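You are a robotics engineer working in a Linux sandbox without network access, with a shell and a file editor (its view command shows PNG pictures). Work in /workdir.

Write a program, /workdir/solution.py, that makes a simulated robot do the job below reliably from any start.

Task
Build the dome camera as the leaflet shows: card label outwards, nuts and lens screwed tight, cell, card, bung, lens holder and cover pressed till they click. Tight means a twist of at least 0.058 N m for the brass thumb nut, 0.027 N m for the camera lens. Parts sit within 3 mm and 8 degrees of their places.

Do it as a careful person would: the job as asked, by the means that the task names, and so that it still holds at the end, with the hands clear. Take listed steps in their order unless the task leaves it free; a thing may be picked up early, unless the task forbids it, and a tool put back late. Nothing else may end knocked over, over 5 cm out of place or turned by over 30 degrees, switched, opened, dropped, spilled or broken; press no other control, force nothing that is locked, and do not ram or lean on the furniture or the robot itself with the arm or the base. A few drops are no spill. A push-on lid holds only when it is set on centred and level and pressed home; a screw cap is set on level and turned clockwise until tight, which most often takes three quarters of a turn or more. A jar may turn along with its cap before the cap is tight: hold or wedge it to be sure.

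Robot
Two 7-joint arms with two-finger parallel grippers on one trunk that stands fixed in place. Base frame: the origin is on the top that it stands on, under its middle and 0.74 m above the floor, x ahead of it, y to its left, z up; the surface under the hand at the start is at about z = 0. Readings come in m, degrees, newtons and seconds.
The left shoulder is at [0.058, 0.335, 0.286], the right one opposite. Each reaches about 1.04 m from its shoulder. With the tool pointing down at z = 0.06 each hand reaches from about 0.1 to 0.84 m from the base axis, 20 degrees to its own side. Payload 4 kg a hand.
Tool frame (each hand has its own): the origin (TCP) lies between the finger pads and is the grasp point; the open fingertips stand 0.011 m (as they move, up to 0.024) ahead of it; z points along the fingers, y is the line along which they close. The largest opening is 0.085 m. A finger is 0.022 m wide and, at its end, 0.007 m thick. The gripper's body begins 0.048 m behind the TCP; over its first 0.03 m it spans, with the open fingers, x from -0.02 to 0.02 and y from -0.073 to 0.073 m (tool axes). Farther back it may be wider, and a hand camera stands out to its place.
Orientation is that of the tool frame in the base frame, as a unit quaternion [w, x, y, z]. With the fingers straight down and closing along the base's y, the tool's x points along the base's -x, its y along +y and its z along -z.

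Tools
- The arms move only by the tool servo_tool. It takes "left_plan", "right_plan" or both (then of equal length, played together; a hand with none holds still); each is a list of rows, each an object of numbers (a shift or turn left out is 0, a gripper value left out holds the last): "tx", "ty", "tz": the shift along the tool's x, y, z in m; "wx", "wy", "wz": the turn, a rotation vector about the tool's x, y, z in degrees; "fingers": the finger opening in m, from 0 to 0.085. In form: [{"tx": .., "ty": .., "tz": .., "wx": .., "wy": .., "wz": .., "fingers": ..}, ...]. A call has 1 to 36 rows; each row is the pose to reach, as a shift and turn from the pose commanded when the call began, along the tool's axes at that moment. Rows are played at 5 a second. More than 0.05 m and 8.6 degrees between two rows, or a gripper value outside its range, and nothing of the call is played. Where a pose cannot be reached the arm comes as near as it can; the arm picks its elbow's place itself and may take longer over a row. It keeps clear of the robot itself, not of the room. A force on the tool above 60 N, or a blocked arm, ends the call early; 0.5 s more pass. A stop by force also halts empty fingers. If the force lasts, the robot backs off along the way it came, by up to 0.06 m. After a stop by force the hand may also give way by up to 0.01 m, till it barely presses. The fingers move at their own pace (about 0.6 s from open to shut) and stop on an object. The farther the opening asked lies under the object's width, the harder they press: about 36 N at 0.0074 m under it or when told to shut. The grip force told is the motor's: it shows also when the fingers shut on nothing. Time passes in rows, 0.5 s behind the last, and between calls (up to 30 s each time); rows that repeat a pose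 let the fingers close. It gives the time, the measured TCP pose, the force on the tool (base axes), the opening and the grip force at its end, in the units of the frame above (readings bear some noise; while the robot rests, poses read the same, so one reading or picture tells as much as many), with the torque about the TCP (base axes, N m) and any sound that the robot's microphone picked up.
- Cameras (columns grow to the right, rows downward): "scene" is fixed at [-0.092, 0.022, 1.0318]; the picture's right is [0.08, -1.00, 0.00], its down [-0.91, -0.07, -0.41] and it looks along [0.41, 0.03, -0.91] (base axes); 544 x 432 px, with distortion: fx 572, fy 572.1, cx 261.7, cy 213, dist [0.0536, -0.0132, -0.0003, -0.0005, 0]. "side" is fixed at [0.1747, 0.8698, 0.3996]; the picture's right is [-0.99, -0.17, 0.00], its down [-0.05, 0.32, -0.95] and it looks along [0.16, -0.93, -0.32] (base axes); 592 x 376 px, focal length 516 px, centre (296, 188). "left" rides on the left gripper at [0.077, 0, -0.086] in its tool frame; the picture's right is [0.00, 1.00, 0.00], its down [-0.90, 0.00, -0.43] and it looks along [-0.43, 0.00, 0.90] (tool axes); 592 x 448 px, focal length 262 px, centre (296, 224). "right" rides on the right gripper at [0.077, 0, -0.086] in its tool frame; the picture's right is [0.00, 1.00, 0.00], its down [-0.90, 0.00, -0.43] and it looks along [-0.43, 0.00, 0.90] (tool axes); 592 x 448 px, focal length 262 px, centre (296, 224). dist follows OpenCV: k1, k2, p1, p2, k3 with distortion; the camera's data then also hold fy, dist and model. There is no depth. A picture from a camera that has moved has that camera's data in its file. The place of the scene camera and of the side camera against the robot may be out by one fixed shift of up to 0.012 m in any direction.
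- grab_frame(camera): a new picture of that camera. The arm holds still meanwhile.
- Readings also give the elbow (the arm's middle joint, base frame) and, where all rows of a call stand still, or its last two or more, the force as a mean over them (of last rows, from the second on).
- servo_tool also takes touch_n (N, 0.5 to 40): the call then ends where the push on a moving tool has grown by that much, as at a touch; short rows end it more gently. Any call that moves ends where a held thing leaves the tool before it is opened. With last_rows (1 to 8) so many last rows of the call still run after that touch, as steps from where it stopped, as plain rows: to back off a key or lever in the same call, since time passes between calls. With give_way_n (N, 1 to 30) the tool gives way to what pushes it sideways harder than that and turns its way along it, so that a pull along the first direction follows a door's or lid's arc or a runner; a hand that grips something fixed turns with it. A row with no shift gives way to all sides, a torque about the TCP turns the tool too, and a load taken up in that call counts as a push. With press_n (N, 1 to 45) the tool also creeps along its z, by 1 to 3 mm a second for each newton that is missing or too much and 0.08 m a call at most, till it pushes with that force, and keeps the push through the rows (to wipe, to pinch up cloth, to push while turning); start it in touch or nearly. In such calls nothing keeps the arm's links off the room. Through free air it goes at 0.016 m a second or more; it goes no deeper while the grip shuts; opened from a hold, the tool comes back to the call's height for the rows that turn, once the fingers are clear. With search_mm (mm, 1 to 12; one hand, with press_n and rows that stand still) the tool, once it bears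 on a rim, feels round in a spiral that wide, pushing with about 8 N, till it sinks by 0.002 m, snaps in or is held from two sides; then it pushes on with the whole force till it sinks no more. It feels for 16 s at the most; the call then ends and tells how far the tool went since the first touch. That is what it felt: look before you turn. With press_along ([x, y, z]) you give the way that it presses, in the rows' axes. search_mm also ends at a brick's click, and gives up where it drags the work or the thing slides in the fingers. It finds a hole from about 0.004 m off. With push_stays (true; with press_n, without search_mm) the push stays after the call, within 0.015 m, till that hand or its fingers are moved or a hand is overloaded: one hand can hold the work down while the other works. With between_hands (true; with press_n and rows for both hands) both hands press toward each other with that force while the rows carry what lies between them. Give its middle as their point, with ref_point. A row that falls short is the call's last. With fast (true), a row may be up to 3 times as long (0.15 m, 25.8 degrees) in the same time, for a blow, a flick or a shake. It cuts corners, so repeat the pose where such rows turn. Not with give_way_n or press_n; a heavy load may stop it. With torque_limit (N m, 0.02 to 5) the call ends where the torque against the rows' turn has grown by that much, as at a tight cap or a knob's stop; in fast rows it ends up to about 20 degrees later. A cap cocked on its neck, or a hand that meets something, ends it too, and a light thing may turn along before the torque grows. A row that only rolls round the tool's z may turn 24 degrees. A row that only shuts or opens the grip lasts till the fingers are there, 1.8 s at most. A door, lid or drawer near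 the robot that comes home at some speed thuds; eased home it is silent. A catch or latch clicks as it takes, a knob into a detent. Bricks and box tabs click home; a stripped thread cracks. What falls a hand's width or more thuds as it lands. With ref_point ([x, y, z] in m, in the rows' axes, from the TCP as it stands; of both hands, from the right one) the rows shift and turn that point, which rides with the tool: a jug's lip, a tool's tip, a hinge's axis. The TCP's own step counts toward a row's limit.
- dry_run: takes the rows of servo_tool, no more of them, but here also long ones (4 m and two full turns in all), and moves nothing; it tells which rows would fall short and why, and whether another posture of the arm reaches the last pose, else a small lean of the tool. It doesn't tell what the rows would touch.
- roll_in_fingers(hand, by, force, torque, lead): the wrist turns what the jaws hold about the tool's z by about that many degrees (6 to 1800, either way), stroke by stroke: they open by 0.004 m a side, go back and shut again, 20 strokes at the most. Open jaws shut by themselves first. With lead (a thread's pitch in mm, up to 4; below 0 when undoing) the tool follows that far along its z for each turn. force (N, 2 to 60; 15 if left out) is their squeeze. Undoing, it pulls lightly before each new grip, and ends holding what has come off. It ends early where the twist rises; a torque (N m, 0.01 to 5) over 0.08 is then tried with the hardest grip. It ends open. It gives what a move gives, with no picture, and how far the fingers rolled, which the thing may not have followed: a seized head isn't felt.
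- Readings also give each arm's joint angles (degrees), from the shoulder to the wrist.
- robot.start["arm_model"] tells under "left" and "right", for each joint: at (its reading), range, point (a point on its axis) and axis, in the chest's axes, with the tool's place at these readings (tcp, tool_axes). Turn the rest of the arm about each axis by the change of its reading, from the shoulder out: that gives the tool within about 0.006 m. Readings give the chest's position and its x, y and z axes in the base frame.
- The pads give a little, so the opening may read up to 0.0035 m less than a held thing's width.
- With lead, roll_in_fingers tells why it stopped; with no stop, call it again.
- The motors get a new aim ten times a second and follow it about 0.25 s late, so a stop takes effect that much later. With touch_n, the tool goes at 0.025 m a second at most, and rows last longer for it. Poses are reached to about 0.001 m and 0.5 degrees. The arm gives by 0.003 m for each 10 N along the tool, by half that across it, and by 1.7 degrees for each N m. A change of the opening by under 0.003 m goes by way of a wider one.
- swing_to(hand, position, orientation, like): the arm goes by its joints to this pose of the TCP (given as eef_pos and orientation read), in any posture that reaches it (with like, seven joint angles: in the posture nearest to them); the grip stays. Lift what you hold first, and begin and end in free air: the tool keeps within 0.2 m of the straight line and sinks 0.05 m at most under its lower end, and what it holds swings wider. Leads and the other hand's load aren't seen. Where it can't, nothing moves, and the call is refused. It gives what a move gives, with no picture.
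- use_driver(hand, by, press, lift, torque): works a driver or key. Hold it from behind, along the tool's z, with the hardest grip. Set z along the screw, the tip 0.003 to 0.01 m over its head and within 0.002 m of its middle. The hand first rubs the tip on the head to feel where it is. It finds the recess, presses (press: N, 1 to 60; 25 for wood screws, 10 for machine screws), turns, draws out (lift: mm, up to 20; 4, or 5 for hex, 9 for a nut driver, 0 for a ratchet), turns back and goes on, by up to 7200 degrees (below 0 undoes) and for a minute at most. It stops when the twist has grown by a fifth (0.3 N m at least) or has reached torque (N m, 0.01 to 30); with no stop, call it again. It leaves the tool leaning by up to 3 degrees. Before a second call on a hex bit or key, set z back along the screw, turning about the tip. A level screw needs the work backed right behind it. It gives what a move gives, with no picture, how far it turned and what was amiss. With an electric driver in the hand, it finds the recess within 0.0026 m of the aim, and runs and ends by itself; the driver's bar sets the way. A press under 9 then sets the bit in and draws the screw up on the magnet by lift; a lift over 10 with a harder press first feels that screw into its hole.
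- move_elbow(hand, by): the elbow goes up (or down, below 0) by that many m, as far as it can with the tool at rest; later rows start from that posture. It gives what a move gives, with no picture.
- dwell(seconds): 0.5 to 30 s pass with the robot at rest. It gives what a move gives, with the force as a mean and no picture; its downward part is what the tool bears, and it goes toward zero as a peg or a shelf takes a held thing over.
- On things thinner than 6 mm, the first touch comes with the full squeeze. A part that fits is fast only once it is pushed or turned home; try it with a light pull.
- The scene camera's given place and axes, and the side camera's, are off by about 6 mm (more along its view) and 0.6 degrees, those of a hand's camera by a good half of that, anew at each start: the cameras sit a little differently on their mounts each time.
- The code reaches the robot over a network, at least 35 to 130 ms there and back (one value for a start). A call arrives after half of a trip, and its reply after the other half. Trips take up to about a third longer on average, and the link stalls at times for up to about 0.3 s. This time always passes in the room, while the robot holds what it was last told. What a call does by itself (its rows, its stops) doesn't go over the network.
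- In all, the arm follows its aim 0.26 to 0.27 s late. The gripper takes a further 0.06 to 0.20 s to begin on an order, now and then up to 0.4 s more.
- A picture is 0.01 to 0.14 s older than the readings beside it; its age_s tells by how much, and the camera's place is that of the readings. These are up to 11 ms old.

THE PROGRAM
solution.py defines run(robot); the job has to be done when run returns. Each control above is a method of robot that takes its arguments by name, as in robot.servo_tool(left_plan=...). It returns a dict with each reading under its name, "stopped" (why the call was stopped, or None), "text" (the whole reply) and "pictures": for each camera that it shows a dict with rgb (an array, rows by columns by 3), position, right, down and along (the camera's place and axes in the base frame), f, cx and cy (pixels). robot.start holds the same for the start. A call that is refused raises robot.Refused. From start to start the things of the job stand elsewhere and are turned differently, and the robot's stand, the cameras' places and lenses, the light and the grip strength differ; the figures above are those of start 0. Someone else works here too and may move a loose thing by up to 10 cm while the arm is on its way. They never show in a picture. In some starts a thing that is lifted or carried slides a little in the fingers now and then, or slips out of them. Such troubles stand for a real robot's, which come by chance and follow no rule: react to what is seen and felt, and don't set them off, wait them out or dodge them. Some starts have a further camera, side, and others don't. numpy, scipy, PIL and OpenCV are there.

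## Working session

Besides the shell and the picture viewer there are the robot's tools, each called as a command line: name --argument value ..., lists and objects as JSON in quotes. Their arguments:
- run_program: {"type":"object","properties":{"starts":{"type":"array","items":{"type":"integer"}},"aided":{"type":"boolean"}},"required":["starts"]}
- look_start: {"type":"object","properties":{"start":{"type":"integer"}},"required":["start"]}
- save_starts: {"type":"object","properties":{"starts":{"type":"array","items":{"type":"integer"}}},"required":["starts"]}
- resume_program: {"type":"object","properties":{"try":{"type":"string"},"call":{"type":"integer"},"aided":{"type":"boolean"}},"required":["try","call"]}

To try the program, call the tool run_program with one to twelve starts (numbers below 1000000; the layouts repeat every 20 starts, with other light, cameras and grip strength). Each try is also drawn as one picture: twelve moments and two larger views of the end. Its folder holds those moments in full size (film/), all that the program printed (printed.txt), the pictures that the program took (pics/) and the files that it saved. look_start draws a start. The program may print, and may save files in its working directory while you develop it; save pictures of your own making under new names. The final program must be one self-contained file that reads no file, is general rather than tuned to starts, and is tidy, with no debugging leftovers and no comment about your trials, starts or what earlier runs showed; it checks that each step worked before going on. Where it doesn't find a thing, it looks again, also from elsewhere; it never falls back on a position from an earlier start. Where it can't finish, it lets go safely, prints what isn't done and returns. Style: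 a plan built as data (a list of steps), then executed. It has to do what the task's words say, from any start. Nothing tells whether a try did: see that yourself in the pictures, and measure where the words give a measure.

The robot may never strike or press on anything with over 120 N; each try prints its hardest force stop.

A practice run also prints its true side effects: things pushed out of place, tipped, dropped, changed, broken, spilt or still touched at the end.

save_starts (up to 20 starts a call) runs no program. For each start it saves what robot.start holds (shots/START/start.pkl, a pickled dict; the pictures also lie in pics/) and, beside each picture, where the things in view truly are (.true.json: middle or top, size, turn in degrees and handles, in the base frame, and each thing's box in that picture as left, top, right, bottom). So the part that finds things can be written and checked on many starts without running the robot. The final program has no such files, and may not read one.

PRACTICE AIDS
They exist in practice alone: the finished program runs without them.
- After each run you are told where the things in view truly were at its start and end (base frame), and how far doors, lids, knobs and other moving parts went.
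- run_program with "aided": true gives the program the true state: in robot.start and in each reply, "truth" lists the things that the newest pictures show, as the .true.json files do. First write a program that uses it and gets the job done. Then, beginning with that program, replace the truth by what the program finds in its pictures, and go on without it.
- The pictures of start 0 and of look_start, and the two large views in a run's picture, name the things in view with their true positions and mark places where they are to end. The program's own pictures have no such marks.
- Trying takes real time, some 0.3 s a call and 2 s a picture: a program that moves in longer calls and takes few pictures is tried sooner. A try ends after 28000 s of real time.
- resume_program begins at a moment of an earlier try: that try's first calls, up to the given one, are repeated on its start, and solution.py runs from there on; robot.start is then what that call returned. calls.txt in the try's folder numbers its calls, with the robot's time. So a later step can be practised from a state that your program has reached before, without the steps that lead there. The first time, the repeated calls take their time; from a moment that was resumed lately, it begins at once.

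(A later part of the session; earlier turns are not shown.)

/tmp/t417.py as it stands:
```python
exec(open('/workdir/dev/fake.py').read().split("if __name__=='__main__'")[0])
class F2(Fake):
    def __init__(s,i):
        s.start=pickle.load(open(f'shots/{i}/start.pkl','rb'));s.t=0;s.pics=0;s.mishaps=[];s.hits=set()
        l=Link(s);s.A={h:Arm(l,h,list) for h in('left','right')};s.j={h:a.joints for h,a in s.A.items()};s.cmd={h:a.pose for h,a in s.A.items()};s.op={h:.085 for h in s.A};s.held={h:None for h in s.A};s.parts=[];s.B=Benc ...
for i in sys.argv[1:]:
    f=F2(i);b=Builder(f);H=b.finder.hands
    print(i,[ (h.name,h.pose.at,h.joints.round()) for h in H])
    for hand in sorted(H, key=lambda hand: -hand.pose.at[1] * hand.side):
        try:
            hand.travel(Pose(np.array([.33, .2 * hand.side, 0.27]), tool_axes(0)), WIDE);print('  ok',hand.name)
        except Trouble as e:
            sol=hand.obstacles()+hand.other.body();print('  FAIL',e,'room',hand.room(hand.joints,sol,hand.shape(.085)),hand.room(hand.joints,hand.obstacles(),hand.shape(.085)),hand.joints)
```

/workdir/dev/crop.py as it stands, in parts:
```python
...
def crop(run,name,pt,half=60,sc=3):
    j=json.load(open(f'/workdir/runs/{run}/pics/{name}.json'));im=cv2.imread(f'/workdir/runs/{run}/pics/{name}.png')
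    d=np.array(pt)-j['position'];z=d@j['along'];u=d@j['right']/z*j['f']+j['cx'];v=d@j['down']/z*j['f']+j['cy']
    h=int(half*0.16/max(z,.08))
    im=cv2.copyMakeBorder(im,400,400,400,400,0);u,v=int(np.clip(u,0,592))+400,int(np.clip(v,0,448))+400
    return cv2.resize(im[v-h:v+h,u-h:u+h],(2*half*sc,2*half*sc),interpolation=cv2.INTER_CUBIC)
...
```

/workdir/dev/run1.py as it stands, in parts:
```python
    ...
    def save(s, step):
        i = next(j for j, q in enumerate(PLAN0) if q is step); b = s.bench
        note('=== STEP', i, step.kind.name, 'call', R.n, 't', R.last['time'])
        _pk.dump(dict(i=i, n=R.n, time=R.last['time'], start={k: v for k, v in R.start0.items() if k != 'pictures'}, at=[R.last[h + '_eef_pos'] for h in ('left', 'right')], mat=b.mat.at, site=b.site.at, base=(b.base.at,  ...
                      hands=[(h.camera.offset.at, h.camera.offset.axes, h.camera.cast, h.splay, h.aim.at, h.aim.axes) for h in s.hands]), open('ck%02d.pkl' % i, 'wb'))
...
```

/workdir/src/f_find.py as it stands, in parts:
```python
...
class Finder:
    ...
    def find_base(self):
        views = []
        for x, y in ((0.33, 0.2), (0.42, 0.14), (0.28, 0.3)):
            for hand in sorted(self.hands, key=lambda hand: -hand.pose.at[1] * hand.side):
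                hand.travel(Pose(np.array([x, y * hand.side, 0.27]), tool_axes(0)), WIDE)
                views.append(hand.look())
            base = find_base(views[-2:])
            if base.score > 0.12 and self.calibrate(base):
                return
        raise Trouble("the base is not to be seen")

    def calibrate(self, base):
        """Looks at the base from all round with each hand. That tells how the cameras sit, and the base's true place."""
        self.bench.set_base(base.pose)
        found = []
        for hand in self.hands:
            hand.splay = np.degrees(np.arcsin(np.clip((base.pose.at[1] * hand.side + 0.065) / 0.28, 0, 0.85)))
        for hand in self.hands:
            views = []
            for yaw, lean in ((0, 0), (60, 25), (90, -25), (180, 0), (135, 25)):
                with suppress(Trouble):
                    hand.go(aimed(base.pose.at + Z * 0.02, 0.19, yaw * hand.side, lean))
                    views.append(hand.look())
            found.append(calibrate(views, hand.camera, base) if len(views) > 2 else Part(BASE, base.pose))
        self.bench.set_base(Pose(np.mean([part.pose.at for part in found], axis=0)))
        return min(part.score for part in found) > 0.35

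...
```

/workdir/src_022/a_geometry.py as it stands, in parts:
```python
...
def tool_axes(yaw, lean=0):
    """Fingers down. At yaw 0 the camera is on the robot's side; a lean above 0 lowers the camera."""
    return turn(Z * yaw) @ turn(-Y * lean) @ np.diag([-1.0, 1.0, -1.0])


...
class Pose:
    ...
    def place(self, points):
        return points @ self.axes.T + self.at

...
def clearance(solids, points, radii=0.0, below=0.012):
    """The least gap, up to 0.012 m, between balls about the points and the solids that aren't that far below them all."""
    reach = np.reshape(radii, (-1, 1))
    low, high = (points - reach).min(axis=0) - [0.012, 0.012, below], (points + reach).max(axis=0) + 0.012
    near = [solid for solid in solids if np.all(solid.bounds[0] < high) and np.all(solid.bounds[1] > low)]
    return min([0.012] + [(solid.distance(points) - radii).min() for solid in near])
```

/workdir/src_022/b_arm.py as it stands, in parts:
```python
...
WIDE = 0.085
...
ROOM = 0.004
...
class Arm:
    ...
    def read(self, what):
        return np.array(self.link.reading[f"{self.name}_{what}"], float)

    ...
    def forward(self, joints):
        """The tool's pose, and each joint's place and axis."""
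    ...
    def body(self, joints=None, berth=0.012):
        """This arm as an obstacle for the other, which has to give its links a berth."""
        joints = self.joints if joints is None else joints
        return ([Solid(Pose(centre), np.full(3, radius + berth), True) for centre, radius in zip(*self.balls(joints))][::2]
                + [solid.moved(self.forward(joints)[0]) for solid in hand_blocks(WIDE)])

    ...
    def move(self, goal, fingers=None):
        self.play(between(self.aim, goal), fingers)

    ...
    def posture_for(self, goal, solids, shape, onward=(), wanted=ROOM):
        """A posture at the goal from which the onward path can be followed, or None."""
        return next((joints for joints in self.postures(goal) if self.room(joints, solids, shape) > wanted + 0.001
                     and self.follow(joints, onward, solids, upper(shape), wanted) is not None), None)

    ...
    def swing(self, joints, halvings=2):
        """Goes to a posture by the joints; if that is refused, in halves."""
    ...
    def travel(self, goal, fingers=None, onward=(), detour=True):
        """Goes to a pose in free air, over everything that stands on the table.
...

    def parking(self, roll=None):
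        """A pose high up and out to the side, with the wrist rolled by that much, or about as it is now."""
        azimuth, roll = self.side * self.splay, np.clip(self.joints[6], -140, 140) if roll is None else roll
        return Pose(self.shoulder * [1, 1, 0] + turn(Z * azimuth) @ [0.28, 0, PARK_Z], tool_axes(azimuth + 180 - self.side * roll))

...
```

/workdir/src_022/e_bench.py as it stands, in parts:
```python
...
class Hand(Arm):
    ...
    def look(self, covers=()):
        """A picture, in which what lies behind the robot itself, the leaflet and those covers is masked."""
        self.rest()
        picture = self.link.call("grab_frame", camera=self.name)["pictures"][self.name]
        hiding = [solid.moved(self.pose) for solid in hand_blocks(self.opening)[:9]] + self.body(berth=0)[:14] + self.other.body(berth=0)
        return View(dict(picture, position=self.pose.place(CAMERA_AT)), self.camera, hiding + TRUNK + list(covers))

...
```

```bash
cd /workdir; python - <<'E'
p='src/f_find.py';s=open(p).read()
s=s.replace("""                hand.travel(Pose(np.array([x, y * hand.side, 0.27]), tool_axes(0)), WIDE)
                views.append(hand.look())
""","""                with suppress(Trouble):
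                    hand.set_out(Pose(np.array([x, y * hand.side, 0.27]), tool_axes(0)))
                views.append(hand.look())
""")
open(p,'w').write(s)
p='src/b_arm.py';s=open(p).read()
s=s.replace("""    def parking(self, roll=None):
""","""    def set_out(self, goal):
        \"\"\"Goes from one pose high over the table to another. Past the shoulder's dead point, only a swing gets there.\"\"\"
        try:
            self.travel(goal, WIDE)
        except Trouble:
            solids, shape = self.obstacles() + self.other.body(), self.shape(WIDE)
            last = self.posture_for(goal, solids, shape)
            if last is None or any(clearance(solids, self.forward(joints)[0].place(shape)) < ROOM
                                   for joints in np.linspace(self.joints, last, 16)):
                raise
            self.swing(last)
            self.move(goal, WIDE)

    def parking(self, roll=None):
""")
open(p,'w').write(s)
E
sed -i 's/hand.travel(Pose(np.array(\[.33, .2 \* hand.side, 0.27\]), tool_axes(0)), WIDE)/hand.set_out(Pose(np.array([.33, .2 * hand.side, 0.27]), tool_axes(0)))/' /tmp/t417.py; python /tmp/t417.py 417 518; ./build; nproc; for d in runs/022_*; do echo $d $(tail -1 $d/calls.txt) $(stat -c %y $d/printed.txt | cut -c12-19) $(ls $d/pics | wc -l); done; for d in runs/023_*; do echo $d $(tail -1 $d/calls.txt) $(stat -c %y $d/printed.txt | cut -c12-19) $(ls $d/pics | wc -l); done; sed -n 310,364p src/h_build.py
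```

```text
417 [('left', array([0.3732, 0.2682, 0.3354]), array([ -55.,   30., -100.,   98.,   30.,   88.,  132.])), ('right', array([ 0.453 , -0.0797,  0.3238]), array([ 22.,  22., -16.,  76.,   6.,  82., 142.]))]
  ok left
  ok right
518 [('left', array([0.5416, 0.0459, 0.3139]), array([ 21.,  37., -22.,  55.,  13.,  90., 142.])), ('right', array([ 0.3592, -0.2866,  0.3433]), array([114., -32.,  68., 102.,  30.,  91., 132.]))]
  ok right
  ok left
2062 solution.py
2
runs/022_start300 846 1956.2 s servo_tool 11:45:35 256
runs/022_start301 848 1846.5 s servo_tool 11:47:19 246
runs/022_start302 856 1994.1 s servo_tool 11:48:59 274
runs/022_start303 949 2133.0 s servo_tool 11:49:28 270
runs/022_start304 842 1945.9 s servo_tool 11:46:48 242
runs/022_start305 802 1749.5 s servo_tool 11:47:14 232
runs/022_start306 1030 1967.9 s servo_tool 11:47:44 328
runs/022_start307 948 2038.1 s servo_tool 11:48:22 260
runs/022_start308 862 1892.8 s servo_tool 11:48:39 266
runs/022_start309 901 1946.3 s servo_tool 11:46:34 256
runs/022_start310 953 2052.8 s servo_tool 11:49:56 268
runs/022_start311 853 1972.5 s servo_tool 11:47:11 248
runs/023_start406 1050 1962.0 s servo_tool 14:25:27 428
runs/023_start412 1026 1875.7 s servo_tool 14:27:15 444
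runs/023_start413 1392 3513.1 s servo_tool 15:01:48 656
runs/023_start414 893 1625.7 s servo_tool 14:18:08 380
runs/023_start415 1122 2112.7 s servo_tool 14:32:10 480
runs/023_start416 1489 2593.6 s servo_tool 14:34:32 564
runs/023_start417 1 3.8 s servo_tool 12:18:51 8
runs/023_start418 891 1492.0 s servo_tool 13:57:10 348
runs/023_start419 1000 1680.0 s servo_tool 13:57:54 370
runs/023_start421 945 1747.6 s servo_tool 14:20:29 410
runs/023_start429 819 1292.9 s servo_tool 13:28:47 274
runs/023_start431 839 1745.6 s servo_tool 13:49:54 340
        options = [(0, Pose(top + Z * 0.003, tool_axes(yaw)).backed(tip_reach(opening)), None) for yaw in range(0, 360, 15)]
        for hand, pose, _ in islice(self.planner.ranked(self.hands, options, None, opening, 0), int(not self.link.latched)):
            hand.go(pose.backed(APPROACH), opening, visit(pose))
            hand.settle(pose.backed(0.003))
            hand.servo([pose.backed(-depth * MM) for depth in range(-1, 11, 2)], touch_n=2)
            for force in forces:
                if not self.link.latched:
                    self.press(hand, force)
            self.press(hand, 1, 6)
            hand.move(hand.aim.backed(APPROACH))
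        if not self.link.latched:
            raise Trouble("it does not click")

    def relatch(self):
        """If a catch has sprung open under later parts, it is pressed home again through the uppermost that can pass it on."""
        for _ in range(2):
            with suppress(Trouble):
                return self.push(next(step for step in reversed(self.done) if not step.twist), (3, 8, 15))
        print(f"A catch under the {self.done[-1].kind.name} has sprung open and does not click again.")

    def withdraw(self):
        for hand in self.hands:
            self.let_go(hand)
        for hand in self.hands:
            with suppress(Trouble):
                hand.park()


PLAN = [
    Step(CELL, SOCKETS[CELL], 24, 15, 14, clicks=True),
    Step(CAPSULE, SOCKETS[CAPSULE], 23.5, 14, 14),
    Step(BUNG, SOCKETS[BUNG], 23.5, 18.5, 16.3, clicks=True),
    Step(CARD, (-46.6, 0), 29, 16, 16, clicks=True),
    Step(BLUE_BOARD, (0, 0), 43, 20, 20),
    *(Step(SPACER, stud, 43, 21.7, 21.7) for stud in STUDS),
    Step(GREEN_BOARD, (0, 0), 43, 33.6, 33.6),
    *(Step(NUT, stud, 43, 39.2, 35.2, pitch=0.8, twist=0.12) for stud in STUDS),
    Step(HOLDER, (0, 0), 39.2, 35.2, 35.2, clicks=True),
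    Step(RING, (0, 0), 55.2, 47.3, 47.3, rim=36),
    Step(LENS, (0, 0), 54, 50.3, 48.2, pitch=0.5, twist=0.07),
    Step(COLLAR, (0, 0), 69.2, 53, 53, rim=22),
    Step(COVER, (0, 0), 22.5, 15.3, 14, clicks=True),
]


def run(robot):
    builder = Builder(robot)
    try:
        builder.finder.survey()
        for step in PLAN:
            builder.do(step)
        print("The dome camera is built.")
    except Exception as trouble:
        print(f"Stopped, because {trouble}. Not fitted: {', '.join(step.kind.name for step in PLAN[len(builder.done):])}.")
    builder.withdraw()
```

```bash
cd /workdir; for r in 014 015 016 017 018 019 020 021 022; do n=$(ls -d runs/${r}_* | wc -l); for d in $(ls -d runs/${r}_* | head -2); do echo $d n=$n $(tail -1 $d/calls.txt | cut -d' ' -f1,2) sol $(stat -c %y $d/solution.py | cut -c12-19) birth $(stat -c %w $d | cut -c12-19) end $(stat -c %y $d/printed.txt | cut -c12-19); done; done
```

```text
runs/014_start4 n=1 273 460.4 sol 00:14:57 birth 00:14:57 end 00:21:35
runs/015_start1 n=1 685 1635.6 sol 00:24:07 birth 00:24:07 end 00:30:58
runs/016_start1 n=1 727 1738.8 sol 00:42:24 birth 00:42:24 end 00:53:44
runs/017_start1 n=1 686 1590.0 sol 01:12:22 birth 01:12:22 end 01:17:46
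runs/018_start10 n=12 116 244.5 sol 02:00:07 birth 02:00:07 end 02:11:54
runs/018_start12 n=12 252 609.9 sol 02:00:06 birth 02:00:06 end 02:24:27
runs/019_start10 n=12 991 2117.6 sol 03:05:31 birth 03:05:31 end 04:36:47
runs/019_start12 n=12 918 2070.8 sol 03:06:04 birth 03:06:04 end 04:32:29
runs/020_start0 n=4 398 499.8 sol 06:30:50 birth 06:30:50 end 06:42:03
runs/020_start10 n=4 387 464.6 sol 06:30:53 birth 06:30:53 end 06:40:52
runs/021_start200 n=12 897 2018.2 sol 07:03:31 birth 07:03:31 end 08:05:21
runs/021_start201 n=12 1307 2839.4 sol 07:04:41 birth 07:04:41 end 08:31:13
runs/022_start300 n=12 846 1956.2 sol 10:52:07 birth 10:52:07 end 11:45:35
runs/022_start301 n=12 848 1846.5 sol 10:51:17 birth 10:51:17 end 11:47:19
```

```bash
cd /workdir; cp solution.py /tmp/solution_new.py; cp /tmp/solution_022.py solution.py; grep -n "truth\|open(\|imwrite\|pickle" /tmp/solution_new.py solution.py
```

```text
(no output)
```

run_program --starts '[417]'

```text
start 417: the program ran to its end; ended at 4 s after 1 calls; force stops 0; side effects: none; picture: runs/025_start417/film.png
truly, at the start (base frame, m): drying capsule middle [0.162, 0.372, 0.006], turned -2.0 degrees; blue circuit board middle [0.285, 0.145, 0.023], turned -90.0 degrees; green sensor board middle [0.285, 0.245, 0.02], turned -90.0 degrees; board spacer middle [0.465, 0.207, 0.006], turned -87.0 degrees; board spacer middle [0.24, 0.311, 0.015], turned -176.0 degrees; board spacer middle [0.425, 0.203, 0.014], turned -167.0 degrees; night lamp ring middle [0.28, -0.155, 0.02], turned -90.0 degrees; lens collar middle [0.417, -0.1, 0.017], turned 25.0 degrees; clock cell middle [0.319, 0.324, 0.022], turned 104.0 degrees; memory card middle [0.205, 0.23, 0.024], turned -90.0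 degrees; cable hole bung middle [0.443, 0.155, 0.018], turned 157.0 degrees; brass thumb nut middle [0.065, 0.058, 0.005], turned -163.0 degrees; brass thumb nut middle [0.426, 0.026, 0.013], turned -47.0 degrees; lens holder middle [0.368, -0.179, 0.018], turned 2.0 degrees; camera lens middle [0.24, -0.359, 0.019], turned -69.0 degrees; dome cover middle [0.37, -0.315, 0.053], turned -90.0 degrees
truly, at the end (base frame, m): drying capsule middle [0.162, 0.372, 0.006], turned -2.0 degrees; blue circuit board middle [0.285, 0.145, 0.023], turned -90.0 degrees; green sensor board middle [0.285, 0.245, 0.02], turned -90.0 degrees; board spacer middle [0.465, 0.207, 0.006], turned -87.0 degrees; board spacer middle [0.24, 0.311, 0.015], turned -176.0 degrees; board spacer middle [0.425, 0.203, 0.014], turned -167.0 degrees; night lamp ring middle [0.28, -0.155, 0.02], turned -90.0 degrees; lens collar middle [0.417, -0.1, 0.017], turned 25.0 degrees; clock cell middle [0.319, 0.324, 0.022], turned 104.0 degrees; memory card middle [0.205, 0.23, 0.024], turned -90.0 degrees; cable hole bung middle [0.443, 0.155, 0.018], turned 157.0 degrees; brass thumb nut middle [0.065, 0.058, 0.005], turned -163.0 degrees; brass thumb nut middle [0.426, 0.026, 0.013], turned -47.0 degrees; lens holder middle [0.368, -0.179, 0.018], turned 2.0 degrees; camera lens middle [0.24, -0.359, 0.019], turned -69.0 degrees; dome cover middle [0.37, -0.315, 0.053], turned -90.0 degrees
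Stopped, because the left arm has no clear way to its goal. Not fitted: cell, capsule, bung, card, blue board, spacer, spacer, spacer, green board, nut, nut, nut, lens holder, lamp ring, lens, collar, cover.
```

```bash
cd /workdir; ./build; cmp solution.py /tmp/solution_new.py && echo same; rm -rf src_026; cp -r src src_026
```

```text
2062 solution.py
same
```

run_program --starts '[417,612,613,614,615,616,617,618,619,620,626]'

```text
start 417: the program ran to its end; ended at 2106 s after 921 calls; force stops 0; side effects: none; picture: runs/026_start417/film.png
truly, at the start (base frame, m): drying capsule middle [0.162, 0.372, 0.006], turned -2.0 degrees; blue circuit board middle [0.285, 0.145, 0.023], turned -90.0 degrees; green sensor board middle [0.285, 0.245, 0.02], turned -90.0 degrees; board spacer middle [0.465, 0.207, 0.006], turned -87.0 degrees; board spacer middle [0.24, 0.311, 0.015], turned -176.0 degrees; board spacer middle [0.425, 0.203, 0.014], turned -167.0 degrees; night lamp ring middle [0.28, -0.155, 0.02], turned -90.0 degrees; lens collar middle [0.417, -0.1, 0.017], turned 25.0 degrees; clock cell middle [0.319, 0.324, 0.022], turned 104.0 degrees; memory card middle [0.205, 0.23, 0.024], turned -90.0 degrees; cable hole bung middle [0.443, 0.155, 0.018], turned 157.0 degrees; brass thumb nut middle [0.065, 0.058, 0.005], turned -163.0 degrees; brass thumb nut middle [0.426, 0.026, 0.013], turned -47.0 degrees; lens holder middle [0.368, -0.179, 0.018], turned 2.0 degrees; camera lens middle [0.24, -0.359, 0.019], turned -69.0 degrees; dome cover middle [0.37, -0.315, 0.053], turned -90.0 degrees
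truly, at the end (base frame, m): drying capsule middle [0.282, 0.024, 0.026], turned -58.0 degrees; blue circuit board middle [0.275, -0.021, 0.025], turned -91.0 degrees; green sensor board middle [0.276, -0.02, 0.036], turned -91.0 degrees; board spacer middle [0.296, -0.021, 0.028], turned -75.0 degrees; board spacer middle [0.256, 0.0, 0.028], turned 179.0 degrees; board spacer middle [0.255, -0.04, 0.028], turned 123.0 degrees; night lamp ring middle [0.276, -0.021, 0.05], turned -93.0 degrees; lens collar middle [0.276, -0.021, 0.062], turned 23.0 degrees; clock cell middle [0.28, -0.066, 0.028], turned 104.0 degrees; memory card middle [0.229, -0.02, 0.032], turned -91.0 degrees; cable hole bung middle [0.32, -0.044, 0.026], turned 156.0 degrees; brass thumb nut middle [0.296, -0.021, 0.04], turned 128.0 degrees; brass thumb nut middle [0.256, 0.0, 0.04], turned -104.0 degrees; brass thumb nut middle [0.255, -0.04, 0.04], turned -112.0 degrees; lens holder middle [0.276, -0.02, 0.045], turned 88.0 degrees; camera lens middle [0.276, -0.02, 0.059], turned -72.0 degrees
Trying the spacer again: the fingers met something.
The dome camera is built.

start 612: the program ran to its end; ended at 1907 s after 886 calls; force stops 0; side effects: none; picture: runs/026_start612/film.png
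truly, at the start (base frame, m): drying capsule middle [0.138, 0.094, 0.012], turned 91.0 degrees; blue circuit board middle [0.335, 0.145, 0.023], turned -90.0 degrees; green sensor board middle [0.335, 0.245, 0.02], turned -90.0 degrees; board spacer middle [0.267, 0.353, 0.015], turned -21.0 degrees; board spacer middle [0.481, -0.073, 0.014], turned 55.0 degrees; board spacer middle [0.32, 0.319, 0.015], turned -27.0 degrees; night lamp ring middle [0.33, -0.155, 0.02], turned -90.0 degrees; lens collar middle [0.199, 0.013, 0.016], turned -30.0 degrees; clock cell middle [0.471, 0.05, 0.021], turned 144.0 degrees; memory card middle [0.255, 0.23, 0.024], turned -90.0 degrees; cable hole bung middle [0.483, 0.232, 0.018], turned 2.0 degrees; brass thumb nut middle [0.491, 0.009, 0.013], turned 161.0 degrees; brass thumb nut middle [0.17, -0.236, 0.005], turned 133.0 degrees; brass thumb nut middle [0.275, -0.444, 0.005], turned -117.0 degrees; lens holder middle [0.156, -0.194, 0.01], turned 59.0 degrees; camera lens middle [0.443, -0.178, 0.019], turned -1.0 degrees
truly, at the end (base frame, m): drying capsule middle [0.324, 0.024, 0.026], turned 90.0 degrees; blue circuit board middle [0.318, -0.021, 0.025], turned -90.0 degrees; green sensor board middle [0.318, -0.02, 0.036], turned -90.0 degrees; board spacer middle [0.298, 0.0, 0.028], turned -38.0 degrees; board spacer middle [0.339, -0.02, 0.028], turned -9.0 degrees; board spacer middle [0.298, -0.04, 0.028], turned -7.0 degrees; night lamp ring middle [0.318, -0.021, 0.05], turned -96.0 degrees; lens collar middle [0.319, -0.021, 0.062], turned -31.0 degrees; clock cell middle [0.325, -0.065, 0.027], turned 143.0 degrees; memory card middle [0.272, -0.02, 0.032], turned -90.0 degrees; cable hole bung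 middle [0.363, -0.042, 0.026], turned 3.0 degrees; brass thumb nut middle [0.298, 0.0, 0.04], turned 154.0 degrees; brass thumb nut middle [0.298, -0.04, 0.04], turned 113.0 degrees; brass thumb nut middle [0.339, -0.02, 0.04], turned -139.0 degrees; lens holder middle [0.318, -0.02, 0.045], turned 90.0 degrees; camera lens middle [0.318, -0.02, 0.059], turned -1.0 degrees
The dome camera is built.

start 613: the program ran to its end; ended at 918 s after 451 calls; force stops 0; side effects: none; picture: runs/026_start613/film.png
truly, at the start (base frame, m): drying capsule middle [0.449, 0.207, 0.02], turned -57.0 degrees; blue circuit board middle [0.335, 0.295, 0.023], turned -90.0 degrees; green sensor board middle [0.335, 0.395, 0.02], turned -90.0 degrees; board spacer middle [0.456, 0.072, 0.014], turned -122.0 degrees; board spacer middle [0.482, 0.284, 0.014], turned 106.0 degrees; board spacer middle [0.358, 0.456, 0.014], turned -48.0 degrees; night lamp ring middle [0.33, -0.005, 0.02], turned -90.0 degrees; lens collar middle [0.139, -0.033, 0.009], turned -170.0 degrees; clock cell middle [0.211, 0.477, 0.021], turned -31.0 degrees; memory card middle [0.255, 0.38, 0.024], turned -90.0 degrees; cable hole bung middle [0.112, 0.444, 0.01], turned -148.0 degrees; brass thumb nut middle [0.494, 0.083, 0.013], turned 176.0 degrees; brass thumb nut middle [0.455, -0.077, 0.013], turned 115.0 degrees; lens holder middle [0.491, -0.057, 0.018], turned 58.0 degrees; camera lens middle [0.43, 0.031, 0.019], turned 66.0 degrees; dome cover middle [0.492, -0.237, 0.05], turned 84.0 degrees
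truly, at the end (base frame, m): drying capsule middle [0.325, 0.175, 0.026], turned -58.0 degrees; blue circuit board middle [0.317, 0.128, 0.036], turned -90.0 degrees; green sensor board middle [0.333, 0.395, 0.02], turned -90.0 degrees; board spacer middle [0.455, 0.073, 0.014], turned -122.0 degrees; board spacer middle [0.48, 0.285, 0.014], turned 106.0 degrees; board spacer middle [0.356, 0.456, 0.014], turned -48.0 degrees; night lamp ring middle [0.329, -0.005, 0.02], turned -90.0 degrees; lens collar middle [0.139, -0.033, 0.009], turned -170.0 degrees; clock cell middle [0.325, 0.085, 0.028], turned -31.0 degrees; memory card middle [0.273, 0.13, 0.032], turned -90.0 degrees; cable hole bung middle [0.364, 0.108, 0.027], turned -164.0 degrees; brass thumb nut middle [0.085, -0.096, 0.005], turned -26.0 degrees; brass thumb nut middle [0.493, 0.084, 0.013], turned 176.0 degrees; brass thumb nut middle [0.455, -0.076, 0.013], turned 115.0 degrees; lens holder middle [0.49, -0.056, 0.018], turned 59.0 degrees; camera lens middle [0.429, 0.032, 0.019], turned 66.0 degrees
Trying the blue board again: the left arm did not get through: stopped in row 8 (left hand): the held thing left the tool; the commanded pose is now the measured one.
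Trying the blue board again: no hand can take hold of it.
Trying the blue board again: no hand can take hold of it.
Trying the blue board again: no hand can take hold of it.
Trying the blue board again: no hand can take hold of it.
Trying the blue board again: no hand can take hold of it.
Trying the blue board again: no hand can take hold of it.
Trying the blue board again: no hand can take hold of it.
Trying the blue board again: no hand can take hold of it.
Trying the blue board again: no hand can take hold of it.
Trying the blue board again: no hand can take hold of it.
Trying the blue board again: no hand can take hold of it.
Stopped, because the blue board does not go into its place. Not fitted: blue board, spacer, spacer, spacer, green board, nut, nut, nut, lens holder, lamp ring, lens, collar, cover.

start 614: the program ran to its end; ended at 2002 s after 884 calls; force stops 0; side effects: none; picture: runs/026_start614/film.png
truly, at the start (base frame, m): drying capsule middle [0.459, 0.068, 0.02], turned -50.0 degrees; blue circuit board middle [0.335, 0.295, 0.023], turned -90.0 degrees; green sensor board middle [0.335, 0.395, 0.02], turned -90.0 degrees; board spacer middle [0.439, 0.234, 0.014], turned -147.0 degrees; board spacer middle [0.496, 0.177, 0.014], turned -51.0 degrees; board spacer middle [0.112, 0.258, 0.006], turned -41.0 degrees; night lamp ring middle [0.33, -0.005, 0.02], turned -90.0 degrees; lens collar middle [0.125, 0.004, 0.009], turned -139.0 degrees; clock cell middle [0.141, 0.133, 0.013], turned -91.0 degrees; memory card middle [0.255, 0.38, 0.024], turned -90.0 degrees; cable hole bung middle [0.145, 0.3, 0.01], turned 174.0 degrees; brass thumb nut middle [0.22, 0.09, 0.013], turned 103.0 degrees; brass thumb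 nut middle [0.116, -0.21, 0.005], turned -108.0 degrees; brass thumb nut middle [0.115, -0.095, 0.005], turned -6.0 degrees; lens holder middle [0.179, -0.277, 0.01], turned 35.0 degrees; camera lens middle [0.466, 0.014, 0.019], turned 131.0 degrees
truly, at the end (base frame, m): drying capsule middle [0.326, 0.174, 0.026], turned -50.0 degrees; blue circuit board middle [0.32, 0.129, 0.025], turned -90.0 degrees; green sensor board middle [0.32, 0.13, 0.036], turned -91.0 degrees; board spacer middle [0.301, 0.15, 0.028], turned -140.0 degrees; board spacer middle [0.301, 0.11, 0.028], turned -59.0 degrees; board spacer middle [0.342, 0.13, 0.028], turned -70.0 degrees; night lamp ring middle [0.32, 0.13, 0.05], turned -103.0 degrees; lens collar middle [0.32, 0.131, 0.062], turned -137.0 degrees; clock cell middle [0.326, 0.085, 0.028], turned -89.0 degrees; memory card middle [0.274, 0.13, 0.032], turned -91.0 degrees; cable hole bung middle [0.365, 0.108, 0.026], turned 173.0 degrees; brass thumb nut middle [0.3, 0.11, 0.04], turned 82.0 degrees; brass thumb nut middle [0.3, 0.15, 0.04], turned -133.0 degrees; brass thumb nut middle [0.341, 0.13, 0.04], turned -28.0 degrees; lens holder middle [0.32, 0.13, 0.045], turned 89.0 degrees; camera lens middle [0.32, 0.13, 0.059], turned 130.0 degrees
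The dome camera is built.

start 615: the program ran to its end; ended at 1880 s after 849 calls; force stops 0; side effects: none; picture: runs/026_start615/film.png
truly, at the start (base frame, m): drying capsule middle [0.238, 0.27, 0.02], turned -71.0 degrees; blue circuit board middle [0.335, 0.095, 0.023], turned -90.0 degrees; green sensor board middle [0.335, 0.195, 0.02], turned -90.0 degrees; board spacer middle [0.207, -0.118, 0.014], turned 41.0 degrees; board spacer middle [0.5, 0.099, 0.015], turned 136.0 degrees; board spacer middle [0.464, 0.051, 0.014], turned -40.0 degrees; night lamp ring middle [0.33, -0.205, 0.02], turned -90.0 degrees; lens collar middle [0.467, -0.098, 0.017], turned -137.0 degrees; clock cell middle [0.492, 0.161, 0.022], turned 69.0 degrees; memory card middle [0.255, 0.18, 0.024], turned -90.0 degrees; cable hole bung middle [0.095, 0.077, 0.01], turned 81.0 degrees; brass thumb nut middle [0.461, -0.227, 0.013], turned -68.0 degrees; brass thumb nut middle [0.127, -0.107, 0.005], turned -74.0 degrees; brass thumb nut middle [0.043, -0.237, 0.005], turned 136.0 degrees; lens holder middle [0.5, -0.194, 0.019], turned -97.0 degrees; camera lens middle [0.147, -0.2, 0.011], turned -178.0 degrees
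truly, at the end (base frame, m): drying capsule middle [0.325, -0.023, 0.026], turned -72.0 degrees; blue circuit board middle [0.319, -0.068, 0.025], turned -91.0 degrees; green sensor board middle [0.319, -0.068, 0.036], turned -91.0 degrees; night lamp ring middle [0.319, -0.068, 0.05], turned -93.0 degrees; lens collar middle [0.32, -0.069, 0.062], turned -138.0 degrees; clock cell middle [0.324, -0.113, 0.028], turned 68.0 degrees; memory card middle [0.273, -0.068, 0.032], turned -91.0 degrees; cable hole bung middle [0.364, -0.091, 0.027], turned 80.0 degrees; brass thumb nut middle [0.299, -0.048, 0.04], turned -104.0 degrees; brass thumb nut middle [0.299, -0.088, 0.04], turned -114.0 degrees; brass thumb nut middle [0.34, -0.069, 0.04], turned 84.0 degrees; lens holder middle [0.319, -0.068, 0.045], turned -92.0 degrees; camera lens middle [0.319, -0.068, 0.059], turned -180.0 degrees; dome cover middle [0.319, -0.068, 0.059], turned -3.0 degrees
Trying the lens holder again: the left arm did not get through: stopped in row 3 (left hand): the held thing left the tool; the commanded pose is now the measured one.
The dome camera is built.

start 616: the program ran to its end; ended at 2297 s after 1011 calls; force stops 0; side effects: none; picture: runs/026_start616/film.png
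truly, at the start (base frame, m): drying capsule middle [0.055, -0.065, 0.012], turned -42.0 degrees; blue circuit board middle [0.335, -0.005, 0.023], turned -90.0 degrees; green sensor board middle [0.335, 0.095, 0.02], turned -90.0 degrees; board spacer middle [0.462, -0.242, 0.014], turned 159.0 degrees; board spacer middle [0.448, 0.113, 0.014], turned 34.0 degrees; board spacer middle [0.456, -0.113, 0.014], turned 124.0 degrees; night lamp ring middle [0.33, -0.305, 0.02], turned -90.0 degrees; lens collar middle [0.448, -0.068, 0.017], turned -16.0 degrees; clock cell middle [0.431, -0.147, 0.021], turned 62.0 degrees; memory card middle [0.255, 0.08, 0.024], turned -90.0 degrees; cable hole bung middle [0.092, 0.09, 0.01], turned -88.0 degrees; brass thumb nut middle [0.461, -0.193, 0.013], turned 154.0 degrees; brass thumb nut middle [0.185, -0.088, 0.005], turned 55.0 degrees; brass thumb nut middle [0.17, -0.51, 0.005], turned 45.0 degrees; lens holder middle [0.547, -0.428, 0.01], turned 73.0 degrees; camera lens middle [0.163, -0.161, 0.011], turned -12.0 degrees
truly, at the end (base frame, m): drying capsule middle [0.331, -0.127, 0.026], turned -60.0 degrees; blue circuit board middle [0.325, -0.172, 0.025], turned -92.0 degrees; green sensor board middle [0.324, -0.172, 0.036], turned -92.0 degrees; board spacer middle [0.345, -0.171, 0.028], turned -146.0 degrees; board spacer middle [0.305, -0.15, 0.028], turned 107.0 degrees; board spacer middle [0.303, -0.19, 0.028], turned 168.0 degrees; night lamp ring middle [0.324, -0.172, 0.05], turned -94.0 degrees; lens collar middle [0.323, -0.172, 0.062], turned -18.0 degrees; clock cell middle [0.329, -0.216, 0.028], turned 60.0 degrees; memory card middle [0.278, -0.17, 0.033], turned -91.0 degrees;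 cable hole bung middle [0.369, -0.194, 0.026], turned -89.0 degrees; brass thumb nut middle [0.305, -0.15, 0.04], turned 117.0 degrees; brass thumb nut middle [0.304, -0.19, 0.04], turned 35.0 degrees; lens holder middle [0.324, -0.172, 0.045], turned 86.0 degrees; camera lens middle [0.324, -0.172, 0.059], turned -37.0 degrees; dome cover middle [0.324, -0.171, 0.059], turned -92.0 degrees
The dome camera is built.

start 617: the program ran to its end; ended at 2058 s after 914 calls; force stops 0; side effects: none; picture: runs/026_start617/film.png
truly, at the start (base frame, m): drying capsule middle [0.162, 0.372, 0.006], turned -2.0 degrees; blue circuit board middle [0.285, 0.145, 0.023], turned -90.0 degrees; green sensor board middle [0.285, 0.245, 0.02], turned -90.0 degrees; board spacer middle [0.465, 0.207, 0.006], turned -87.0 degrees; board spacer middle [0.24, 0.311, 0.015], turned -176.0 degrees; board spacer middle [0.425, 0.203, 0.014], turned -167.0 degrees; night lamp ring middle [0.28, -0.155, 0.02], turned -90.0 degrees; lens collar middle [0.417, -0.1, 0.017], turned 25.0 degrees; clock cell middle [0.319, 0.324, 0.022], turned 104.0 degrees; memory card middle [0.205, 0.23, 0.024], turned -90.0 degrees; cable hole bung middle [0.443, 0.155, 0.018], turned 157.0 degrees; brass thumb nut middle [0.065, 0.058, 0.005], turned -163.0 degrees; brass thumb nut middle [0.426, 0.026, 0.013], turned -47.0 degrees; brass thumb nut middle [0.123, -0.176, 0.005], turned -96.0 degrees; lens holder middle [0.368, -0.179, 0.018], turned 2.0 degrees; camera lens middle [0.24, -0.359, 0.019], turned -69.0 degrees
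truly, at the end (base frame, m): drying capsule middle [0.278, 0.025, 0.026], turned -86.0 degrees; blue circuit board middle [0.271, -0.021, 0.026], turned -91.0 degrees; green sensor board middle [0.271, -0.02, 0.037], turned -91.0 degrees; night lamp ring middle [0.271, -0.021, 0.05], turned -92.0 degrees; lens collar middle [0.271, -0.021, 0.062], turned 24.0 degrees; clock cell middle [0.277, -0.065, 0.027], turned 103.0 degrees; memory card middle [0.225, -0.02, 0.033], turned -91.0 degrees; cable hole bung middle [0.316, -0.042, 0.026], turned 157.0 degrees; brass thumb nut middle [0.292, -0.02, 0.04], turned 156.0 degrees; brass thumb nut middle [0.251, 0.0, 0.04], turned -81.0 degrees; brass thumb nut middle [0.251, -0.04, 0.04], turned -119.0 degrees; lens holder middle [0.271, -0.02, 0.045], turned -92.0 degrees; camera lens middle [0.271, -0.02, 0.059], turned -71.0 degrees; dome cover middle [0.271, -0.02, 0.059], turned -91.0 degrees
The dome camera is built.

start 618: the program ran to its end; ended at 1842 s after 830 calls; force stops 0; side effects: none; picture: runs/026_start618/film.png
truly, at the start (base frame, m): drying capsule middle [0.076, 0.032, 0.012], turned 26.0 degrees; blue circuit board middle [0.285, 0.045, 0.023], turned -90.0 degrees; green sensor board middle [0.285, 0.145, 0.02], turned -90.0 degrees; board spacer middle [0.384, -0.056, 0.014], turned 9.0 degrees; board spacer middle [0.411, -0.155, 0.014], turned 6.0 degrees; board spacer middle [0.404, 0.126, 0.014], turned -11.0 degrees; night lamp ring middle [0.28, -0.255, 0.02], turned -90.0 degrees; lens collar middle [0.1, -0.116, 0.009], turned -172.0 degrees; clock cell middle [0.265, 0.208, 0.022], turned -19.0 degrees; memory card middle [0.205, 0.13, 0.024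], turned -90.0 degrees; cable hole bung middle [0.419, 0.079, 0.018], turned 121.0 degrees; brass thumb nut middle [0.447, -0.319, 0.013], turned -87.0 degrees; brass thumb nut middle [0.426, -0.101, 0.013], turned -36.0 degrees; brass thumb nut middle [0.177, -0.119, 0.013], turned 123.0 degrees; lens holder middle [0.203, -0.451, 0.018], turned -170.0 degrees; camera lens middle [0.404, -0.212, 0.019], turned 44.0 degrees
truly, at the end (base frame, m): drying capsule middle [0.275, -0.074, 0.026], turned 26.0 degrees; blue circuit board middle [0.269, -0.12, 0.025], turned -91.0 degrees; green sensor board middle [0.269, -0.12, 0.036], turned -91.0 degrees; night lamp ring middle [0.268, -0.12, 0.05], turned -93.0 degrees; lens collar middle [0.268, -0.12, 0.062], turned -172.0 degrees; clock cell middle [0.274, -0.164, 0.027], turned -19.0 degrees; memory card middle [0.223, -0.119, 0.032], turned -90.0 degrees; cable hole bung middle [0.313, -0.142, 0.026], turned 119.0 degrees; brass thumb nut middle [0.248, -0.139, 0.04], turned -49.0 degrees; brass thumb nut middle [0.29, -0.119, 0.04], turned -56.0 degrees; brass thumb nut middle [0.249, -0.099, 0.04], turned 98.0 degrees; lens holder middle [0.269, -0.12, 0.045], turned 178.0 degrees; camera lens middle [0.269, -0.12, 0.059], turned 43.0 degrees; dome cover middle [0.269, -0.119, 0.059], turned -91.0 degrees
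The dome camera is built.

start 619: the program ran to its end; ended at 1918 s after 838 calls; force stops 0; side effects: none; picture: runs/026_start619/film.png
truly, at the start (base frame, m): drying capsule middle [0.147, 0.05, 0.012], turned -56.0 degrees; blue circuit board middle [0.335, 0.145, 0.023], turned -90.0 degrees; green sensor board middle [0.335, 0.245, 0.02], turned -90.0 degrees; board spacer middle [0.424, 0.098, 0.014], turned 8.0 degrees; board spacer middle [0.438, -0.004, 0.014], turned -64.0 degrees; board spacer middle [0.463, 0.034, 0.014], turned -66.0 degrees; night lamp ring middle [0.33, -0.155, 0.02], turned -90.0 degrees; lens collar middle [0.195, -0.064, 0.014], turned -90.0 degrees; clock cell middle [0.294, 0.336, 0.021], turned 30.0 degrees; memory card middle [0.255, 0.23, 0.024], turned -90.0 degrees; cable hole bung middle [0.501, 0.248, 0.018], turned -166.0 degrees; brass thumb nut middle [0.219, -0.005, 0.013], turned -4.0 degrees; brass thumb nut middle [0.212, 0.038, 0.013], turned -7.0 degrees; brass thumb nut middle [0.366, -0.351, 0.013], turned -89.0 degrees; lens holder middle [0.297, -0.433, 0.01], turned 33.0 degrees; camera lens middle [0.112, -0.092, 0.011], turned 26.0 degrees
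truly, at the end (base frame, m): drying capsule middle [0.326, 0.024, 0.026], turned -57.0 degrees; blue circuit board middle [0.32, -0.021, 0.025], turned -90.0 degrees; green sensor board middle [0.321, -0.02, 0.036], turned -90.0 degrees; night lamp ring middle [0.321, -0.02, 0.05], turned -92.0 degrees; lens collar middle [0.32, -0.021, 0.062], turned -91.0 degrees; clock cell middle [0.326, -0.065, 0.029], turned 16.0 degrees; memory card middle [0.274, -0.02, 0.032], turned -90.0 degrees; cable hole bung middle [0.365, -0.042, 0.026], turned -167.0 degrees; brass thumb nut middle [0.3, 0.0, 0.04], turned -45.0 degrees; brass thumb nut middle [0.3, -0.04, 0.04], turned -110.0 degrees; lens holder middle [0.321, -0.02, 0.045], turned 0.0 degrees; camera lens middle [0.321, -0.021, 0.059], turned 26.0 degrees; dome cover middle [0.32, -0.02, 0.059], turned -141.0 degrees
Trying the lens holder again: the right arm did not get through: stopped in row 15 (right hand): the held thing left the tool; the commanded pose is now the measured one.
The dome camera is built.

start 620: the program ran to its end; ended at 1793 s after 804 calls; force stops 0; side effects: none; picture: runs/026_start620/film.png
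truly, at the start (base frame, m): drying capsule middle [0.152, -0.025, 0.012], turned -26.0 degrees; blue circuit board middle [0.335, 0.195, 0.023], turned -90.0 degrees; green sensor board middle [0.335, 0.295, 0.02], turned -90.0 degrees; board spacer middle [0.387, 0.356, 0.015], turned 143.0 degrees; board spacer middle [0.483, 0.034, 0.014], turned -149.0 degrees; board spacer middle [0.481, -0.001, 0.014], turned 56.0 degrees; night lamp ring middle [0.33, -0.105, 0.02], turned -90.0 degrees; lens collar middle [0.128, 0.046, 0.009], turned 12.0 degrees; clock cell middle [0.466, 0.127, 0.021], turned 159.0 degrees; memory card middle [0.255, 0.28, 0.024], turned -90.0 degrees; cable hole bung middle [0.472, 0.275, 0.018], turned -4.0 degrees; brass thumb nut middle [0.446, -0.02, 0.013], turned -64.0 degrees; brass thumb nut middle [0.091, -0.207, 0.005], turned 52.0 degrees; brass thumb nut middle [0.518, -0.205, 0.005], turned 149.0 degrees; lens holder middle [0.262, -0.342, 0.018], turned 60.0 degrees; camera lens middle [0.153, -0.317, 0.011], turned -138.0 degrees
truly, at the end (base frame, m): drying capsule middle [0.327, 0.075, 0.026], turned -26.0 degrees; blue circuit board middle [0.321, 0.03, 0.026], turned -91.0 degrees; green sensor board middle [0.32, 0.031, 0.037], turned -91.0 degrees; night lamp ring middle [0.321, 0.031, 0.051], turned -92.0 degrees; lens collar middle [0.32, 0.031, 0.063], turned 11.0 degrees; clock cell middle [0.326, -0.015, 0.028], turned 160.0 degrees; memory card middle [0.274, 0.031, 0.032], turned -90.0 degrees; cable hole bung middle [0.365, 0.008, 0.027], turned -1.0 degrees; brass thumb nut middle [0.3, 0.011, 0.04], turned -89.0 degrees; brass thumb nut middle [0.341, 0.03, 0.04], turned 30.0 degrees; brass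 thumb nut middle [0.3, 0.051, 0.04], turned 140.0 degrees; lens holder middle [0.32, 0.031, 0.046], turned 89.0 degrees; camera lens middle [0.32, 0.031, 0.059], turned -139.0 degrees; dome cover middle [0.32, 0.03, 0.059], turned -90.0 degrees
The dome camera is built.

start 626: the program ran to its end; ended at 2283 s after 1059 calls; force stops 0; side effects: none; picture: runs/026_start626/film.png
truly, at the start (base frame, m): drying capsule middle [0.254, 0.245, 0.021], turned 74.0 degrees; blue circuit board middle [0.285, 0.045, 0.023], turned -90.0 degrees; green sensor board middle [0.285, 0.145, 0.02], turned -90.0 degrees; board spacer middle [0.463, 0.1, 0.006], turned -87.0 degrees; board spacer middle [0.389, -0.203, 0.014], turned 56.0 degrees; board spacer middle [0.421, 0.121, 0.014], turned 77.0 degrees; night lamp ring middle [0.28, -0.255, 0.02], turned -90.0 degrees; lens collar middle [0.396, -0.033, 0.017], turned 104.0 degrees; clock cell middle [0.047, 0.117, 0.013], turned -158.0 degrees; memory card middle [0.205, 0.13, 0.024], turned -90.0 degrees; cable hole bung middle [0.331, 0.216, 0.018], turned -128.0 degrees; brass thumb nut middle [0.373, -0.105, 0.013], turned -151.0 degrees; brass thumb nut middle [0.421, -0.197, 0.013], turned 120.0 degrees; brass thumb nut middle [0.468, -0.431, 0.007], turned 88.0 degrees; lens holder middle [0.021, -0.406, 0.01], turned 145.0 degrees; camera lens middle [0.386, -0.153, 0.019], turned 87.0 degrees
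truly, at the end (base frame, m): drying capsule middle [0.276, -0.075, 0.026], turned 76.0 degrees; blue circuit board middle [0.269, -0.12, 0.025], turned -90.0 degrees; green sensor board middle [0.269, -0.12, 0.036], turned -90.0 degrees; board spacer middle [0.249, -0.1, 0.028], turned 123.0 degrees; board spacer middle [0.25, -0.14, 0.028], turned 93.0 degrees; night lamp ring middle [0.269, -0.12, 0.05], turned -92.0 degrees; lens collar middle [0.27, -0.12, 0.062], turned 104.0 degrees; clock cell middle [0.275, -0.164, 0.027], turned -159.0 degrees; memory card middle [0.223, -0.119, 0.032], turned -91.0 degrees; cable hole bung middle [0.314, -0.142, 0.026], turned -129.0 degrees; brass thumb nut middle [0.249, -0.099, 0.04], turned -165.0 degrees; brass thumb nut middle [0.249, -0.139, 0.04], turned 99.0 degrees; brass thumb nut middle [0.29, -0.119, 0.04], turned 80.0 degrees; lens holder middle [0.269, -0.12, 0.045], turned 180.0 degrees; camera lens middle [0.269, -0.12, 0.059], turned 87.0 degrees; dome cover middle [0.269, -0.119, 0.059], turned -90.0 degrees
Trying the lens holder again: it is no longer there.
The dome camera is built.
```

```bash
cd /workdir; cmp solution.py runs/026_start626/solution.py && echo "solution.py = tested version"; python - <<'E'
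import glob
from PIL import Image, ImageDraw
ds=sorted(glob.glob('runs/026_*'))
W,H=640,250
sheet=Image.new('RGB',(W*3,H*4),'white')
for i,d in enumerate(ds):
    im=Image.open(d+'/film.png').convert('RGB');w,h=im.size
    im=im.crop((0,int(h*.56),w,h)).resize((W,H))
    ImageDraw.Draw(im).text((4,4),d[-3:],fill='yellow')
    sheet.paste(im,(i%3*W,i//3*H))
sheet.save('/tmp/ends026.png');print(w,h)
E
```

```text
solution.py = tested version
1280 1000
```

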